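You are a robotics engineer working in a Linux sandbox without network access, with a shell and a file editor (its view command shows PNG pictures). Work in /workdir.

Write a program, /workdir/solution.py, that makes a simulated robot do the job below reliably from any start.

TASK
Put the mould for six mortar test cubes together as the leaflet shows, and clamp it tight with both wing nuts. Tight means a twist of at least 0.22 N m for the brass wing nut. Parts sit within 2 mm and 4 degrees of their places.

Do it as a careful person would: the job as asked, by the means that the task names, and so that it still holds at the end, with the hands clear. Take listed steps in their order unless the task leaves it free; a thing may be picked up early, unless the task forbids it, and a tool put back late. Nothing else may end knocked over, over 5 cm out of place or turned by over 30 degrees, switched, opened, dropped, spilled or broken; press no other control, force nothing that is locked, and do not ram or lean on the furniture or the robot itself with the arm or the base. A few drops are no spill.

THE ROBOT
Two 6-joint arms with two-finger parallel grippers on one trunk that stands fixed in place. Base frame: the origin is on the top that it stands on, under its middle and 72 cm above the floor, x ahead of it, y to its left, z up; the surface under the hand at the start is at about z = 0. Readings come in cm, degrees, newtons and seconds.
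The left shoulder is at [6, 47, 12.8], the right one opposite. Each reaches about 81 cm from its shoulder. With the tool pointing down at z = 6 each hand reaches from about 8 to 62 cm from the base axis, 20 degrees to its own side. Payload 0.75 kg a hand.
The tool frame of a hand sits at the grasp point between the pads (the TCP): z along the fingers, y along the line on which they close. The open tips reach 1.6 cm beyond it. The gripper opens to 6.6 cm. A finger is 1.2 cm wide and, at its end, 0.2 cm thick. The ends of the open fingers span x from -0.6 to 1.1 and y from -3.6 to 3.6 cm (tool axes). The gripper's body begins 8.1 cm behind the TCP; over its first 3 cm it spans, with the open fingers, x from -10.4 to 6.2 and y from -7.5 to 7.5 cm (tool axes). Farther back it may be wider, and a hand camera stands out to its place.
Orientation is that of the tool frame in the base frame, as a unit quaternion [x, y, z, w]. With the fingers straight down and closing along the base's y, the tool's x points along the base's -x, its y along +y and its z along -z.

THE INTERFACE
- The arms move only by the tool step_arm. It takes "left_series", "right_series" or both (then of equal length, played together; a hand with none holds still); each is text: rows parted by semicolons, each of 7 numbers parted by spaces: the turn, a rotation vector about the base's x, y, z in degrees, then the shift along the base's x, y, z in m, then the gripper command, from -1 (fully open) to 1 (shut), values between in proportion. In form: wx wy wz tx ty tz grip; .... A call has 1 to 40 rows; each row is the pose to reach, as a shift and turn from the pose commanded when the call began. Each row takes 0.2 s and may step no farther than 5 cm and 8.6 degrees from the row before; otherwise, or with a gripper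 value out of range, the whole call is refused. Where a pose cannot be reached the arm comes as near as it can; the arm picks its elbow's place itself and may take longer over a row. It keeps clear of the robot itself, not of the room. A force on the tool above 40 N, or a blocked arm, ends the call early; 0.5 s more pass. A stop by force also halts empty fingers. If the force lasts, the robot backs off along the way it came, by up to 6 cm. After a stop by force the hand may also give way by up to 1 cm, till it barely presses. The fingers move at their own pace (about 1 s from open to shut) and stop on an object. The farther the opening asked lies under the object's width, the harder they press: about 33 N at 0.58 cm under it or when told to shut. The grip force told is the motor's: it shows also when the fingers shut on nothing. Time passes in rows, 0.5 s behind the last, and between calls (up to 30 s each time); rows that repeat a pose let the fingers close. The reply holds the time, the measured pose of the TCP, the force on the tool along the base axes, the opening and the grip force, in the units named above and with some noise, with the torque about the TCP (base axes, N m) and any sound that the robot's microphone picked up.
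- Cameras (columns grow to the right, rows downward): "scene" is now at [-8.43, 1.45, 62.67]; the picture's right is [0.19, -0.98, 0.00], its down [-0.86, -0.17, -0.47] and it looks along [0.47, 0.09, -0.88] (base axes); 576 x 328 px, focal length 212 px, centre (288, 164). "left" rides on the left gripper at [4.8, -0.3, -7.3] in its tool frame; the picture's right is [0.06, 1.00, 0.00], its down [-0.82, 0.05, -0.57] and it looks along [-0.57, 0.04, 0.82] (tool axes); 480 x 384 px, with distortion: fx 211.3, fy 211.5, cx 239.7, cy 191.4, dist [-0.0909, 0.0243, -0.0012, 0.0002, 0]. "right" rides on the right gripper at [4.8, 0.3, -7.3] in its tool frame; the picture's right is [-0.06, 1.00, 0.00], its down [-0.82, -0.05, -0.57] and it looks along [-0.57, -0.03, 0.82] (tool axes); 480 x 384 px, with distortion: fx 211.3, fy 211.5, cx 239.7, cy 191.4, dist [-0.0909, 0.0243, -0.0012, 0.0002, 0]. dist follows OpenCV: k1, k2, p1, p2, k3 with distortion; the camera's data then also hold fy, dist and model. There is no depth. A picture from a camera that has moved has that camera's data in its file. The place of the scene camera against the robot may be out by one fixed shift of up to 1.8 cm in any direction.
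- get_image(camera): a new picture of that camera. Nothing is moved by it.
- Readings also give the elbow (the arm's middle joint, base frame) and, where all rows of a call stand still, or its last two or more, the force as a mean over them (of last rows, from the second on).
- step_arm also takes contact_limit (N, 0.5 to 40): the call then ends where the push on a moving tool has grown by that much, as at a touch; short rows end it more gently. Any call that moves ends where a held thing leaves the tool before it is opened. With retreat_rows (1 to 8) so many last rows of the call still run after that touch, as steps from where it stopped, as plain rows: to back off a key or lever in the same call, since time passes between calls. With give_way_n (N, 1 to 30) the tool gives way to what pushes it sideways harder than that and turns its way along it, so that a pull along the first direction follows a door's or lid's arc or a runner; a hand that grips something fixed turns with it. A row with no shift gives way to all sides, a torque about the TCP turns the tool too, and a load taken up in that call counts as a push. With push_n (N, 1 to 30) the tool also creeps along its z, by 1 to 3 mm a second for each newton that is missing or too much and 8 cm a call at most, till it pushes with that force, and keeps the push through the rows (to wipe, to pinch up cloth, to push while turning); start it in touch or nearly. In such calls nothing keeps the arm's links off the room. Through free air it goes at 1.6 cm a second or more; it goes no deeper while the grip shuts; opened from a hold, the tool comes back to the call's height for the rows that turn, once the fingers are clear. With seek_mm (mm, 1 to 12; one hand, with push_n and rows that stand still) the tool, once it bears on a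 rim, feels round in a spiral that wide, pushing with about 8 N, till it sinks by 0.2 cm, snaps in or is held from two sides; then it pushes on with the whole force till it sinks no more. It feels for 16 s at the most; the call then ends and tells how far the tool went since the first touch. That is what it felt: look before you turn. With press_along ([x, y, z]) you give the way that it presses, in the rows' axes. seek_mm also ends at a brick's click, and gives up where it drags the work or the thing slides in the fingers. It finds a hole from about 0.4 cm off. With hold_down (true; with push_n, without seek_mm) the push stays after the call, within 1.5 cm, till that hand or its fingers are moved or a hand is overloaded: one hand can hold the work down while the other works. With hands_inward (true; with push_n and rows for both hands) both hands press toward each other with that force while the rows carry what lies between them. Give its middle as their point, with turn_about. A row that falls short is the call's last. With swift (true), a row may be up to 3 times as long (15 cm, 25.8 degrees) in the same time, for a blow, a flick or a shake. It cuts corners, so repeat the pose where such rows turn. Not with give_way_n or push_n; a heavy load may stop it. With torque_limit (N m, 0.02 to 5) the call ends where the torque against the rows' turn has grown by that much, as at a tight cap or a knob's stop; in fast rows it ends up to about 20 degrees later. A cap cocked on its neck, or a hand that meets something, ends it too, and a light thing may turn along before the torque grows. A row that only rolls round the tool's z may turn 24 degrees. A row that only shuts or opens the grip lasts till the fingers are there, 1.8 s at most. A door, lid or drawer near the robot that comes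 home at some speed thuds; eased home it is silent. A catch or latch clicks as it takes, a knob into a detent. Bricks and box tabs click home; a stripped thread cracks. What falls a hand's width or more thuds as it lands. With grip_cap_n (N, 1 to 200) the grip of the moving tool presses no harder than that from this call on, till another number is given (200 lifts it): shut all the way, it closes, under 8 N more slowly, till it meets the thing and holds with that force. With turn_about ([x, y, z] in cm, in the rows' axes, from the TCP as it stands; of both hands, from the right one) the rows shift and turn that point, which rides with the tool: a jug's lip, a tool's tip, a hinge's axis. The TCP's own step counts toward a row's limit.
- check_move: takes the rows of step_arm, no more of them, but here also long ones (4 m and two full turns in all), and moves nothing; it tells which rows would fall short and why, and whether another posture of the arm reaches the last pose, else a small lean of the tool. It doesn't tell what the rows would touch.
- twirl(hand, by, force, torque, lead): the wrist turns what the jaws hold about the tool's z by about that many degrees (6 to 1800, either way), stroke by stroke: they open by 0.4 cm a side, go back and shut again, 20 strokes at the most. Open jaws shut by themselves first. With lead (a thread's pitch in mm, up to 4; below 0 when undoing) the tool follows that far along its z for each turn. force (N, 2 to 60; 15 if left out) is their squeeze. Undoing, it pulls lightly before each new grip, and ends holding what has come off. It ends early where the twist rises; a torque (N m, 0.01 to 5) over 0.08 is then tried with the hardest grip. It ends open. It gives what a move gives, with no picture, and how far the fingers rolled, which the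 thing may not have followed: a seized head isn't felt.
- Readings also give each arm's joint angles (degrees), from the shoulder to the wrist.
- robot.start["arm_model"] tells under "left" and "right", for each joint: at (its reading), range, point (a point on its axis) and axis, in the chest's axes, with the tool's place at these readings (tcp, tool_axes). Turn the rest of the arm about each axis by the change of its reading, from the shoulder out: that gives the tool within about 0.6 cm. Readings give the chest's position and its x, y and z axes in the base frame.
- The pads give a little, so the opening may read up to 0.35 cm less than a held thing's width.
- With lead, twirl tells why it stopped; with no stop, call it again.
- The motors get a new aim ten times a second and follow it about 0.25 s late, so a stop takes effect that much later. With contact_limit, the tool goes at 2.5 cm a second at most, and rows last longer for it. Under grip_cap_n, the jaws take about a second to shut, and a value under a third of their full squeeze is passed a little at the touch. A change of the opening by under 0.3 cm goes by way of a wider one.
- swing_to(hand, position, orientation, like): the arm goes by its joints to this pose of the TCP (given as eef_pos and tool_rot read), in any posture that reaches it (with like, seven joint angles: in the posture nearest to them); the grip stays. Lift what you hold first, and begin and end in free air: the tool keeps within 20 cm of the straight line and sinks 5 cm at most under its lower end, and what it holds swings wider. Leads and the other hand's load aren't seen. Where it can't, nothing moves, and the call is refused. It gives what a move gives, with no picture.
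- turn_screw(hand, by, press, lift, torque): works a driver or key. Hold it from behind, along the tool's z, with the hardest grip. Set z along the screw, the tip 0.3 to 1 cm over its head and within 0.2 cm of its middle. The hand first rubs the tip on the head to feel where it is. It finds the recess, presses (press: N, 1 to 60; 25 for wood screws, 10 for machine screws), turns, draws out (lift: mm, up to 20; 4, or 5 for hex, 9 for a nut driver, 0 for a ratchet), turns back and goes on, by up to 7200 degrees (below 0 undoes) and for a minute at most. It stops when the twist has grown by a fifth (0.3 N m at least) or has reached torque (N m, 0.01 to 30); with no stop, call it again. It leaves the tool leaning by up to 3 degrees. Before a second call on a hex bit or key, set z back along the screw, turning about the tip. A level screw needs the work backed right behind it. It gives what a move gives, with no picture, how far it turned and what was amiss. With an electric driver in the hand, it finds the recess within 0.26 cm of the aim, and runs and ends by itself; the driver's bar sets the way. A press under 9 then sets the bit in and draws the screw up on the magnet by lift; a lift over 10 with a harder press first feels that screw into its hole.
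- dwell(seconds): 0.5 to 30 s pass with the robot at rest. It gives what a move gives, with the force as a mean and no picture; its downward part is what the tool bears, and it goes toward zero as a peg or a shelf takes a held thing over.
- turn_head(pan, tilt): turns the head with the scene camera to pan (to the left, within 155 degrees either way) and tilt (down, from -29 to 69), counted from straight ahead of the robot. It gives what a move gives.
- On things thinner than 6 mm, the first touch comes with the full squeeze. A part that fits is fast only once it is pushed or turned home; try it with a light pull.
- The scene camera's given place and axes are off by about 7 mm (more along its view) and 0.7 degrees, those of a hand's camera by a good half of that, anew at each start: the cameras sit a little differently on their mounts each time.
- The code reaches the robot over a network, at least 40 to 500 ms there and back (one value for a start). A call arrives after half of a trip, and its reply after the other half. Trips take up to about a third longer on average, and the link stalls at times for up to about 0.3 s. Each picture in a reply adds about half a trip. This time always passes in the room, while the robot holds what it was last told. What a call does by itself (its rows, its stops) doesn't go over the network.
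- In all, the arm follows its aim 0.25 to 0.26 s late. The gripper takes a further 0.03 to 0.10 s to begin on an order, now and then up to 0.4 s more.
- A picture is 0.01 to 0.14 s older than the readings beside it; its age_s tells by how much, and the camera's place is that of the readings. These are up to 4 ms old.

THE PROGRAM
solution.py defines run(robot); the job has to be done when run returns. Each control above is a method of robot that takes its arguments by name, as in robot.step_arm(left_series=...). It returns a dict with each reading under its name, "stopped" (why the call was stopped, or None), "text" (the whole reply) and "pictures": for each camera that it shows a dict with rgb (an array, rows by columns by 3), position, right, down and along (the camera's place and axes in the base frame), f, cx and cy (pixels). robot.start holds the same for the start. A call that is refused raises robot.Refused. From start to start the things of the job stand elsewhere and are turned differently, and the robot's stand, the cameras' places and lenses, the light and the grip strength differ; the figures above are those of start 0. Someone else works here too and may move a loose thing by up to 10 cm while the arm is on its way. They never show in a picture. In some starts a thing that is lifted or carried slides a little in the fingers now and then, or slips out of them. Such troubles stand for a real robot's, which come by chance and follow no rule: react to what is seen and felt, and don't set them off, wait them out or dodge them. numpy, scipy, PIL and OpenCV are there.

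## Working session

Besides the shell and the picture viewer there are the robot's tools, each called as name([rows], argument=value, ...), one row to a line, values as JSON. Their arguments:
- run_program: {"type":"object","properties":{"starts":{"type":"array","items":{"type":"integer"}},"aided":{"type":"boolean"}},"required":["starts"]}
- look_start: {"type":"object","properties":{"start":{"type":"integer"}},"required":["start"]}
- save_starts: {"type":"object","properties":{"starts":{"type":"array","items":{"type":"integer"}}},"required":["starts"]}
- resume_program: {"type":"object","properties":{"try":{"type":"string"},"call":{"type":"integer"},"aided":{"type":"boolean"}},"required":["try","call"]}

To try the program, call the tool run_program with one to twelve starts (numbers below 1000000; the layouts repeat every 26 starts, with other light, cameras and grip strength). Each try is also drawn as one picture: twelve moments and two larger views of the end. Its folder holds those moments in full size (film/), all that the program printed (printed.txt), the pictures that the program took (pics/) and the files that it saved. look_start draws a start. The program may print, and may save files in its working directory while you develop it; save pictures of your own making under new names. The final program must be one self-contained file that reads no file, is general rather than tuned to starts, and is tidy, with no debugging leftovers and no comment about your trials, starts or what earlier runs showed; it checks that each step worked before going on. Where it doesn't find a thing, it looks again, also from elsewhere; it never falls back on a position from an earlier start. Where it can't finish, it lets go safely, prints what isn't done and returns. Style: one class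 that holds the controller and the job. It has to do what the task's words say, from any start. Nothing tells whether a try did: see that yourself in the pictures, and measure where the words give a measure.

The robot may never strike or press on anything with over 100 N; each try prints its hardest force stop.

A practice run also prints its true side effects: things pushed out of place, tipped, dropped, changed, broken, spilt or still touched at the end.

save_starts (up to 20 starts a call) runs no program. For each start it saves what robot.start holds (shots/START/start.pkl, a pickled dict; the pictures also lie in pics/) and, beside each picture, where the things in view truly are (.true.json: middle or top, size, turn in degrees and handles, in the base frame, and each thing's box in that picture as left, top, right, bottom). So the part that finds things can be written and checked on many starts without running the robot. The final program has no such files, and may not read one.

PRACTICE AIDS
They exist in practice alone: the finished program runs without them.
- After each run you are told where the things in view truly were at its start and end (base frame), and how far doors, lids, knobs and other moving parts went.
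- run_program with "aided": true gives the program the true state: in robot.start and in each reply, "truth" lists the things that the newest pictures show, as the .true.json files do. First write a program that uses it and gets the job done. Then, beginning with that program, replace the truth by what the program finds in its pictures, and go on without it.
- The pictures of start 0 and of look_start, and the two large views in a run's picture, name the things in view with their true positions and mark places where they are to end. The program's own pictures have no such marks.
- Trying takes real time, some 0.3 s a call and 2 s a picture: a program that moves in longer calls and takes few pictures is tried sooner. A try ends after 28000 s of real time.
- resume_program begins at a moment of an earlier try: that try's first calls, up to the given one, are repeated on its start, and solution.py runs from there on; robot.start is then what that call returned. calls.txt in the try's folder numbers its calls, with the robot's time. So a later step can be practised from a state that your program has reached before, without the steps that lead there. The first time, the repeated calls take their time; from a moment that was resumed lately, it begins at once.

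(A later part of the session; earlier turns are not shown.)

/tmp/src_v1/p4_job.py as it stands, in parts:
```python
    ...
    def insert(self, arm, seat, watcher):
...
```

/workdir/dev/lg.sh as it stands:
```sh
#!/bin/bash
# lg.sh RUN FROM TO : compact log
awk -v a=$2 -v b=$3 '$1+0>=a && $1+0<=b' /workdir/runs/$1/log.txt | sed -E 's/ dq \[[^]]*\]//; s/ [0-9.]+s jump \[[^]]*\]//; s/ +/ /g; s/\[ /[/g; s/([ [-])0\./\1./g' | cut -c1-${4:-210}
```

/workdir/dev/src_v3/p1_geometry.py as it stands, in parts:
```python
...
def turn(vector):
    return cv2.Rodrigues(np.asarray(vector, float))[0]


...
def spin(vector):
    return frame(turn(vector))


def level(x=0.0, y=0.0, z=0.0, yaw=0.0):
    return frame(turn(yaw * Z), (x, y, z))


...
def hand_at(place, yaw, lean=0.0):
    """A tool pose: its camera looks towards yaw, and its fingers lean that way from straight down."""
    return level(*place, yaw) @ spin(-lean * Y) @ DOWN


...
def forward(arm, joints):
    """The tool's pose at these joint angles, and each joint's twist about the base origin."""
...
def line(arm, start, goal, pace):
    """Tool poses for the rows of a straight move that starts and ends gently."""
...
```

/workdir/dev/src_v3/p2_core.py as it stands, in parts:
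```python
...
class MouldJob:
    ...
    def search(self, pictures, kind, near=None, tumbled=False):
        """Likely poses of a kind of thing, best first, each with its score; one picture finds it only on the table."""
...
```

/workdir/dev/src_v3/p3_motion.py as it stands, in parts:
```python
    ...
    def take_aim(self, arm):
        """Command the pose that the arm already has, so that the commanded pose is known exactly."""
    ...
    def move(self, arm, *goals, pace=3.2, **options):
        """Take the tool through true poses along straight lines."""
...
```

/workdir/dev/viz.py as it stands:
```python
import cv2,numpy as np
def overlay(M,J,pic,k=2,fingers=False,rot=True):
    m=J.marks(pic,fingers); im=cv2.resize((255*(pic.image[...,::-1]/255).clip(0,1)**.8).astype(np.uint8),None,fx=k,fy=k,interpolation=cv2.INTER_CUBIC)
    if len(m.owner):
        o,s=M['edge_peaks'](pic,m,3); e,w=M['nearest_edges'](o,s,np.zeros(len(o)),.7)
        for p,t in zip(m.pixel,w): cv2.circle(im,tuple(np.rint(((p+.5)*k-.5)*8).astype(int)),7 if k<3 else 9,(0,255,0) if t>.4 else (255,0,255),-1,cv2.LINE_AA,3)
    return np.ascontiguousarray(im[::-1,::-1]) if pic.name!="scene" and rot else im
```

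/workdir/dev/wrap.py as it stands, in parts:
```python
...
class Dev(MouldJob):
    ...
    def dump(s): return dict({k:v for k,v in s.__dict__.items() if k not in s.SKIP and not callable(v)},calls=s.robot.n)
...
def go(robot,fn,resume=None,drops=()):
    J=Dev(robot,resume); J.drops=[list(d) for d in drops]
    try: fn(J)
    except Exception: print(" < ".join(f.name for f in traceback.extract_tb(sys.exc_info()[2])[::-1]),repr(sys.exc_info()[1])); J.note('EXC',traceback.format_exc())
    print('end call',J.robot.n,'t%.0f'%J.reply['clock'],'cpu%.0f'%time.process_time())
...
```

```bash
cd /workdir; F='s/(pl|pa|mi|ou|yo)[0-9]+:[0-9]+\/[0-9]+ ?//g'; dev/lg.sh 023_start15 528 586 220 | sed -E "$F" | grep -v " mv "; echo; dev/lg.sh 023_start1 472 510 220 | sed -E "$F"| grep -v " mv "; echo;  dev/lg.sh 023_start16 480 500 220 | sed -E "$F"
```

```text
529 t1016 TEXT ["left hand out of reach, approached as far as the arm can: row 2 (row 2: the arm would meet the robot's body; short by .6 cm and .0 degrees)"]
531 t1017 see l nu15:89/71 nu16:27/74 
532 t1018 TEXT ["left hand out of reach, approached as far as the arm can: row 2 (row 2: the arm would meet the robot's body; short by .8 cm and 1.0 degrees)"]
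534 t1020 TEXT ["left hand out of reach, approached as far as the arm can: row 2 (row 2: the arm would meet the robot's body; short by .9 cm and 1.0 degrees)"]
536 t1022 TEXT ["left hand out of reach, approached as far as the arm can: row 2 (row 2: the arm would meet the robot's body; short by .8 cm and 1.0 degrees)"]
538 t1024 TEXT ["left hand out of reach, approached as far as the arm can: row 2 (row 2: the arm would meet the robot's body; short by .8 cm and 1.0 degrees)"]
540 t1026 TEXT ["left hand out of reach, approached as far as the arm can: row 1 (row 1: the arm would meet the robot's body; short by .3 cm and 1.0 degrees)"]
542 t1028 grip nut .00 [.70 -1.13 2.91 2.43 .32 3.55]
543 t1030 LOST nut 15 [3.64 31.13 .01] ['fit_nuts' 'mount_all' 'mount' 'fetch' 'take'] None
548 t1045 see s 
548 t1045 leads [[.75 3.26 30.55 2.00] [.55 3.64 31.13 2.00] [.51 2.86 32.34 .76] [.37 4.91 31.32 .76] [.23 4.72 29.12 1.14] [.16 4.15 34.12 .76] [.10 2.16 29.10 .76]]
551 t1051 see l nu16:51/24 
553 t1056 see l 
555 t1060 see l nu16:53/44 
555 t1060 found [[.90 3.76 31.04 1.81] [.87 3.41 31.50 1.51] [.87 3.70 30.75 1.35] [.85 3.45 30.95 1.41]]
555 t1060 choose nut [21 49 49 22 -2 0 9 22 14 17 -5 17 45 42 19 -6 -10 15 22 18 8 -13 11 39 49 51 18 10 -5 -1 24 5 5 1 -3 36 35 45 47 30 3 -3 10 17 13 10 5 8 49 -8 -7 -9 -8]
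555 t1060 chose 21.3s nu15:88/119
555 t1060 chosen True .88 [.42 .91 .01 3.60 -.91 .42 -.01 31.10 -.01 .00 1.00 -.07]
555 t1060 plan nut left .73 4.00 .00 left .05 4.00 .00 True [25.22 2.76 7.03]
557 t1087 see l nu15:89/63 nu16:33/71 
559 t1090 TEXT ["left hand out of reach, approached as far as the arm can: row 3 (row 3: the arm would meet the robot's body; short by 1.0 cm and .0 degrees)"]
561 t1091 see l nu15:89/66 nu16:32/72 
562 t1093 TEXT ["left hand out of reach, approached as far as the arm can: row 1 (row 1: the arm would meet the robot's body; short by .4 cm and 1.0 degrees)"]
564 t1094 TEXT ["left hand out of reach, approached as far as the arm can: row 1 (row 1: the arm would meet the robot's body; short by .3 cm and 1.0 degrees)"]
566 t1096 TEXT ["left hand out of reach, approached as far as the arm can: row 1 (row 1: the arm would meet the robot's body; short by .4 cm and 1.0 degrees)"]
568 t1098 TEXT ["left hand out of reach, approached as far as the arm can: row 1 (row 1: the arm would meet the robot's body; short by .5 cm and 1.0 degrees)"]
570 t1099 TEXT ["left hand out of reach, approached as far as the arm can: row 1 (row 1: the arm would meet the robot's body; short by .4 cm and 1.0 degrees)"]
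572 t1101 TEXT ["left hand out of reach, approached as far as the arm can: row 1 (row 1: the arm would meet the robot's body; short by .4 cm and 1.0 degrees)"]
574 t1102 see l nu15:89/66 nu16:41/65 
575 t1103 TEXT ["left hand out of reach, approached as far as the arm can: row 1 (row 1: the arm would meet the robot's body; short by .6 cm and 1.0 degrees)"]
577 t1105 TEXT ["left hand out of reach, approached as far as the arm can: row 1 (row 1: the arm would meet the robot's body; short by .7 cm and 1.0 degrees)"]
579 t1106 TEXT ["left hand out of reach, approached as far as the arm can: row 1 (row 1: the arm would meet the robot's body; short by .7 cm and 1.0 degrees)"]
581 t1108 TEXT ["left hand out of reach, approached as far as the arm can: row 1 (row 1: the arm would meet the robot's body; short by .8 cm and 1.0 degrees)"]
583 t1110 TEXT ["left hand out of reach, approached as far as the arm can: row 1 (row 1: the arm would meet the robot's body; short by .8 cm and 1.0 degrees)"]
585 t1112 grip nut .00 [.03 .47 4.55 -1.06 .31 -.75]
586 t1114 LOST nut 15 [3.54 31.20 -.04] ['fit_nuts' 'mount_all' 'mount' 'fetch' 'take'] None

472 t1142 offset [-.04 .07 2.66 -.08 .02 .09]
474 t1146 see l l-held [.01 -.00 .14 -.56 .07 .12] 
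474 t1146 lowered 1.20 [.07 .04 1.26 .18 -.23 -.05]
476 t1150 see l l-held [-.03 -.00 .14 -.40 .28 .12] 
476 t1150 lowered .20 [.02 -.02 .15 .33 -.21 -.16]
480 t1156 choose yoke [66]
480 t1156 chose 1.2s 
480 t1156 seated? yoke [.02 -.02 .02 .01 -.08 -.03]
481 t1160 CHECKPOINT yokes
481 t1160 plan nut left .03 4.00 .00 left .07 4.00 .00 True [20.90 9.85 7.02]
484 t1167 see l nu15:0/63 nu16:76/57 NOTMET
484 t1167 LOST nut 15 [10.45 20.94 -.02] ['fit_nuts' 'mount_all' 'mount' 'fetch' 'take'] None
489 t1190 see s 
489 t1190 leads [[.79 15.94 26.50 2.00] [.55 10.45 20.94 2.00] [.51 17.47 27.52 .76] [.22 15.41 24.74 .76] [.18 17.58 25.30 .76] [.18 30.60 -27.11 1.14] [.20 26.77 -31.16 2.00]]
491 t1196 see l nu16:87/49 
493 t1200 see l nu16:85/38 
495 t1205 see l nu16:73/22 
495 t1205 found [[.88 16.10 26.68 1.52] [.87 16.20 26.32 1.43] [.86 16.09 27.07 2.03] [.85 16.27 27.05 1.57]]
495 t1205 choose nut [51 42 3 5 5 15 17 8 -8 4 22 50 17 50 50 -1 2 7 11 18 9 1 -10 7 50 24 3 5 12 14 13 -5 -14 9 22 51 49 19 3 -2 16 13 16 3 2 2 12 22 -4 -4 -23 -23]
495 t1205 chose 19.1s nu15:85/127
495 t1205 chosen True .85 [.49 -.87 -.01 16.31 .87 .49 .01 26.73 -.00 -.01 1.00 .07]
495 t1205 plan nut left .83 4.00 .00 left .07 4.00 .00 True [20.89 9.83 7.02]
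498 t1238 see l nu15:86/63 nu16:87/19 
501 t1244 see l nu15:87/75 
503 t1247 see l nu15:88/82 
509 t1258 grip nut 3.85 [-.09 -.06 -.07 -.01 -.20 -.12]
510 t1258 see l nu15:88/75 l-held [.03 .01 -.03 .06 .67 -.01] 

480 t1030 mv l 8 at [22.74 16.85 11.91] err [.07 -.03 .50 -1.03 -.49 -.15] F [.90 -1.60 -9.90] 
482 t1030 choose yoke [70]
482 t1030 chose 1.1s nu16:85/36
482 t1030 seated? yoke [-.04 .09 .02 -.09 -.11 -.37]
483 t1033 CHECKPOINT yokes
483 t1033 plan nut left .02 4.00 .00 left .07 4.00 .00 True [22.56 16.96 7.02]
484 t1037 mv l 15 at [10.00 25.66 7.82] err [.06 -.05 .13 -.06 -.14 -.40] F [-1.00 -.10 8.30] 
486 t1039 see l nu15:0/64 nu16:88/58 NOTMET
486 t1039 LOST nut 15 [9.94 25.71 -.01] ['fit_nuts' 'mount_all' 'mount' 'fetch' 'take'] None
487 t1053 mv l 19 at [25.18 22.00 33.73] err [.18 -.00 -.26 .07 .11 -.09] F [-9.40 9.90 -13.20] 
489 t1061 mv r 30 at [24.95 -22.15 34.52] err [-.05 -.15 .52 .90 -.59 -.04] F [7.50 12.50 10.40] 
491 t1062 see s nu16:73/18 
491 t1062 leads [[.81 5.09 32.32 2.00] [.55 9.94 25.71 2.00] [.51 5.85 34.22 1.14] [.21 6.87 31.87 .76] [.22 3.70 33.51 .76] [.16 4.62 30.55 .76] [.00 -.26 34.82 .76]]
492 t1068 mv l 15 at [.95 36.23 13.55] err [-.14 .10 .19 -.10 .65 .12] F [5.10 1.40 8.20] 
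493 t1068 see l nu16:85/24 
494 t1072 mv l 13 at [5.17 31.43 14.40] err [.13 -.00 -.20 .16 .03 .06] F [-.10 9.50 -5.30] 
495 t1072 see l 
496 t1077 mv l 14 at [9.72 35.59 13.48] err [.18 -.01 .12 .05 -.57 .18] F [-4.40 1.30 3.70] 
497 t1077 see l nu16:86/58 
497 t1077 found [[.90 5.23 32.76 1.75] [.88 5.32 32.40 1.36] [.87 5.51 33.18 1.52] [.86 5.22 32.68 1.39]]
497 t1077 choose nut [14 -7 -3 5 22 23 4 -3 -2 -2 58 58 58 58 15 0 -9 12 19 5 2 -4 -5 52 55 22 6 -7 8 13 18 11 -3 0 3 57 19 27 10 -3 2 3 12 2 -3 3 -2 15 -8 -8 -8 -7]
497 t1077 chose 21.0s nu15:87/139
497 t1077 chosen True .87 [-.36 .93 -.01 5.41 -.93 -.36 -.01 32.82 -.01 .00 1.00 -.05]
498 t1077 see s nu16:78/18 
498 t1077 plan nut left 4.83 4.00 .00 left 5.00 4.00 .00 False [38.00 4.00 .00]
499 t1110 TEXT ["left hand out of reach, approached as far as the arm can: row 17 (row 17: the arm would meet the robot's body; short by 1.5 cm and .0 degrees)"]
500 t1111 mv l 20 at [5.40 32.71 10.55] err [-.03 -.00 2.81 .40 .15 -.41] F [1.50 -5.80 -4.90] it fell short
```

```bash
cd /workdir; cat > solution.py <<'E'
import sys; sys.path.insert(0,'/workdir/dev')
from wrap import *
import re
def job(J):
    a=J.left; J.take_aim(a); J.move(a,hand_at((28,30,20),-40*DEG)); out=[]
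    org=forward(a,a.aim)[0]
    def probe(poses):
        rows=[np.r_[g[3:]/DEG,g[:3]/100,-.7] for g in (gap(p,org) for p in poses)]
        r=J.robot.check_move(left_series=';'.join(' '.join('%.5f'%v for v in row) for row in rows)); return r
    for centre,bears in ((a.shoulder*(1,1,0),(-100,-60,-20)),(np.zeros(3),(10,60))):
      for b in bears:
        u=turn(b*DEG*Z)@X
        for z in (2.5,8):
          for lean in (0,-15,-30):
            res=[]
            for rel in (0,45,90,135,-45,-90,-135) if centre.any() else (0,-45,-90,-135,-170,45):
                def P(r): return level(*(centre+u*r+z*Z))@spin(-lean*DEG*np.cross(Z,u))@hand_at((0,0,0),(b*bool(centre.any())+rel)*DEG)
                rs=np.arange(24,5,-.6); pre=line(a,org,P(24),100)[::6][-6:]
                r=probe(pre+[P(x) for x in rs]); m=re.search(r'row (\d+): ([^;]*);',r['text'])
                k=int(m.group(1))-1-len(pre) if m else None
                res.append('%.1f%s'%(rs[k],m.group(2)[-4:][0]) if m and k>=0 else '-' if not m else 'pre'); out.append((centre,b,z,lean,rel,res[-1],r['text']))
            print(b,z,lean,*res)
    print({k:v for k,v in r.items() if k!='text'}.keys(), r['text'][:500]); pickle.dump(out,open('probe.pkl','wb'))
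def run(robot): go(robot,job)
E
```

```text
(no output)
```

run_program(starts=[15], aided=true)

```text
start 15: the program ran to its end; ended at 22 s after 200 calls; force stops 0; side effects: none; picture: runs/024_start15/film.png
truly, at the start (base frame, cm): mould base middle [26.0, 13.5, 4.1], turned -94.0 degrees; outer mould wall middle [25.3, 47.3, 2.5], turned -90.0 degrees; outer mould wall middle [40.6, 40.9, 2.5], turned -79.0 degrees; middle mould wall middle [32.0, 46.3, 2.5], turned -94.0 degrees; mould partition middle [19.2, -3.7, 2.9], turned -90.0 degrees; mould partition middle [19.2, -7.9, 2.9], turned -90.0 degrees; mould partition middle [19.2, -12.1, 2.9], turned -90.0 degrees; mould partition middle [19.2, -16.3, 2.9], turned -90.0 degrees; mould partition middle [27.8, -3.7, 2.9], turned -90.0 degrees; mould partition middle [27.8, -7.9, 2.9], turned -90.0 degrees; mould partition middle [27.8, -12.1, 2.9], turned -90.0 degrees; mould partition middle [27.8, -16.3, 2.9], turned -90.0 degrees; mould yoke middle [38.3, -23.6, 0.9], turned -93.0 degrees; mould yoke middle [17.5, -30.6, 0.9], turned -52.0 degrees; brass wing nut middle [13.2, 24.2, 1.2], turned -69.0 degrees; brass wing nut middle [3.7, 31.1, 1.2], turned -65.0 degrees
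truly, at the end (base frame, cm): mould base middle [26.0, 13.5, 4.1], turned -94.0 degrees; outer mould wall middle [25.3, 47.3, 2.5], turned -90.0 degrees; outer mould wall middle [40.6, 40.9, 2.5], turned -79.0 degrees; middle mould wall middle [32.0, 46.3, 2.5], turned -94.0 degrees; mould partition middle [19.2, -3.7, 2.9], turned -90.0 degrees; mould partition middle [19.2, -7.9, 2.9], turned -90.0 degrees; mould partition middle [19.2, -12.1, 2.9], turned -90.0 degrees; mould partition middle [19.2, -16.3, 2.9], turned -90.0 degrees; mould partition middle [27.8, -3.7, 2.9], turned -90.0 degrees; mould partition middle [27.8, -7.9, 2.9], turned -90.0 degrees; mould partition middle [27.8, -12.1, 2.9], turned -90.0 degrees; mould partition middle [27.8, -16.3, 2.9], turned -90.0 degrees; mould yoke middle [38.3, -23.6, 0.9], turned -93.0 degrees; mould yoke middle [17.5, -30.6, 0.9], turned -52.0 degrees; brass wing nut middle [13.2, 24.2, 1.2], turned -69.0 degrees; brass wing nut middle [3.7, 31.1, 1.2], turned -65.0 degrees
-100 2.5 0 13.2b 16.2b 16.8b 16.8b 16.8b 16.8b pre
-100 2.5 -15 11.4b 14.4b 15.6b 15.0b 15.6b 15.6b pre
-100 2.5 -30 11.4b 13.8b 14.4b 13.8b 14.4b 14.4b pre
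-100 8 0 12.0b 13.8b 15.0b 14.4b 15.0b 15.6b pre
-100 8 -15 12.0b 13.8b 15.0b 13.8b 14.4b 15.0b pre
-100 8 -30 12.0b 13.8b 14.4b 13.8b 14.4b 14.4b pre
-60 2.5 0 13.2b 16.8b 16.8b 15.6b 15.6b 16.8b 16.8b
-60 2.5 -15 12.0b 15.6b 15.0b 13.8b 13.8b 15.6b 15.0b
-60 2.5 -30 11.4b 13.8b 14.4b 12.6b 13.2b 14.4b 13.8b
-60 8 0 12.0b 14.4b 15.0b 12.6b 13.2b 15.0b 14.4b
-60 8 -15 12.0b 14.4b 14.4b 12.6b 13.2b 14.4b 13.8b
-60 8 -30 12.6b 14.4b 14.4b 12.6b 13.2b 14.4b 13.8b
-20 2.5 0 13.2b 16.2b 16.8b 16.8b 17.4b 16.8b 16.2b
-20 2.5 -15 12.0b 14.4b 15.6b 15.6b 15.6b 15.6b 14.4b
-20 2.5 -30 11.4b 13.8b 15.0b 13.8b 14.4b 14.4b 13.2b
-20 8 0 12.0b 13.8b 15.0b 14.4b 15.0b 15.0b 13.8b
-20 8 -15 12.0b 13.8b 15.0b 13.8b 14.4b 15.0b 13.2b
-20 8 -30 12.6b 13.8b 15.0b 14.4b 14.4b 14.4b 13.2b
10 2.5 0 7.2b 9.6b 10.2b 7.8b 11.4b 7.8b
10 2.5 -15 24.0  pre 24.0  pre pre 24.0 
10 2.5 -30 5.4b 8.4b 8.4b 6.6b - 7.2b
10 8 0 24.0  24.0  24.0  pre 24.0  24.0 
10 8 -15 24.0  pre 24.0  pre pre 24.0 
10 8 -30 22.8  22.8  22.8  22.8  22.8  22.8 
60 2.5 0 10.2b 10.2b 7.2b 12.0b 9.0b 7.2b
60 2.5 -15 9.0b 9.0b 6.6b 8.4b 8.4b 6.0b
60 2.5 -30 8.4b 8.4b 6.6b 5.4b 7.8b 6.0b
60 8 0 7.2b 7.8b - 10.8b 6.6b 6.0b
60 8 -15 6.6b 6.6b - 7.2b 5.4b -
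60 8 -30 6.6b 6.6b - - 5.4b -
dict_keys(['stopped', 'every row is in reach', 'truth', 'pictures']) every row is in reach
end call 200 t4 cpu6
```

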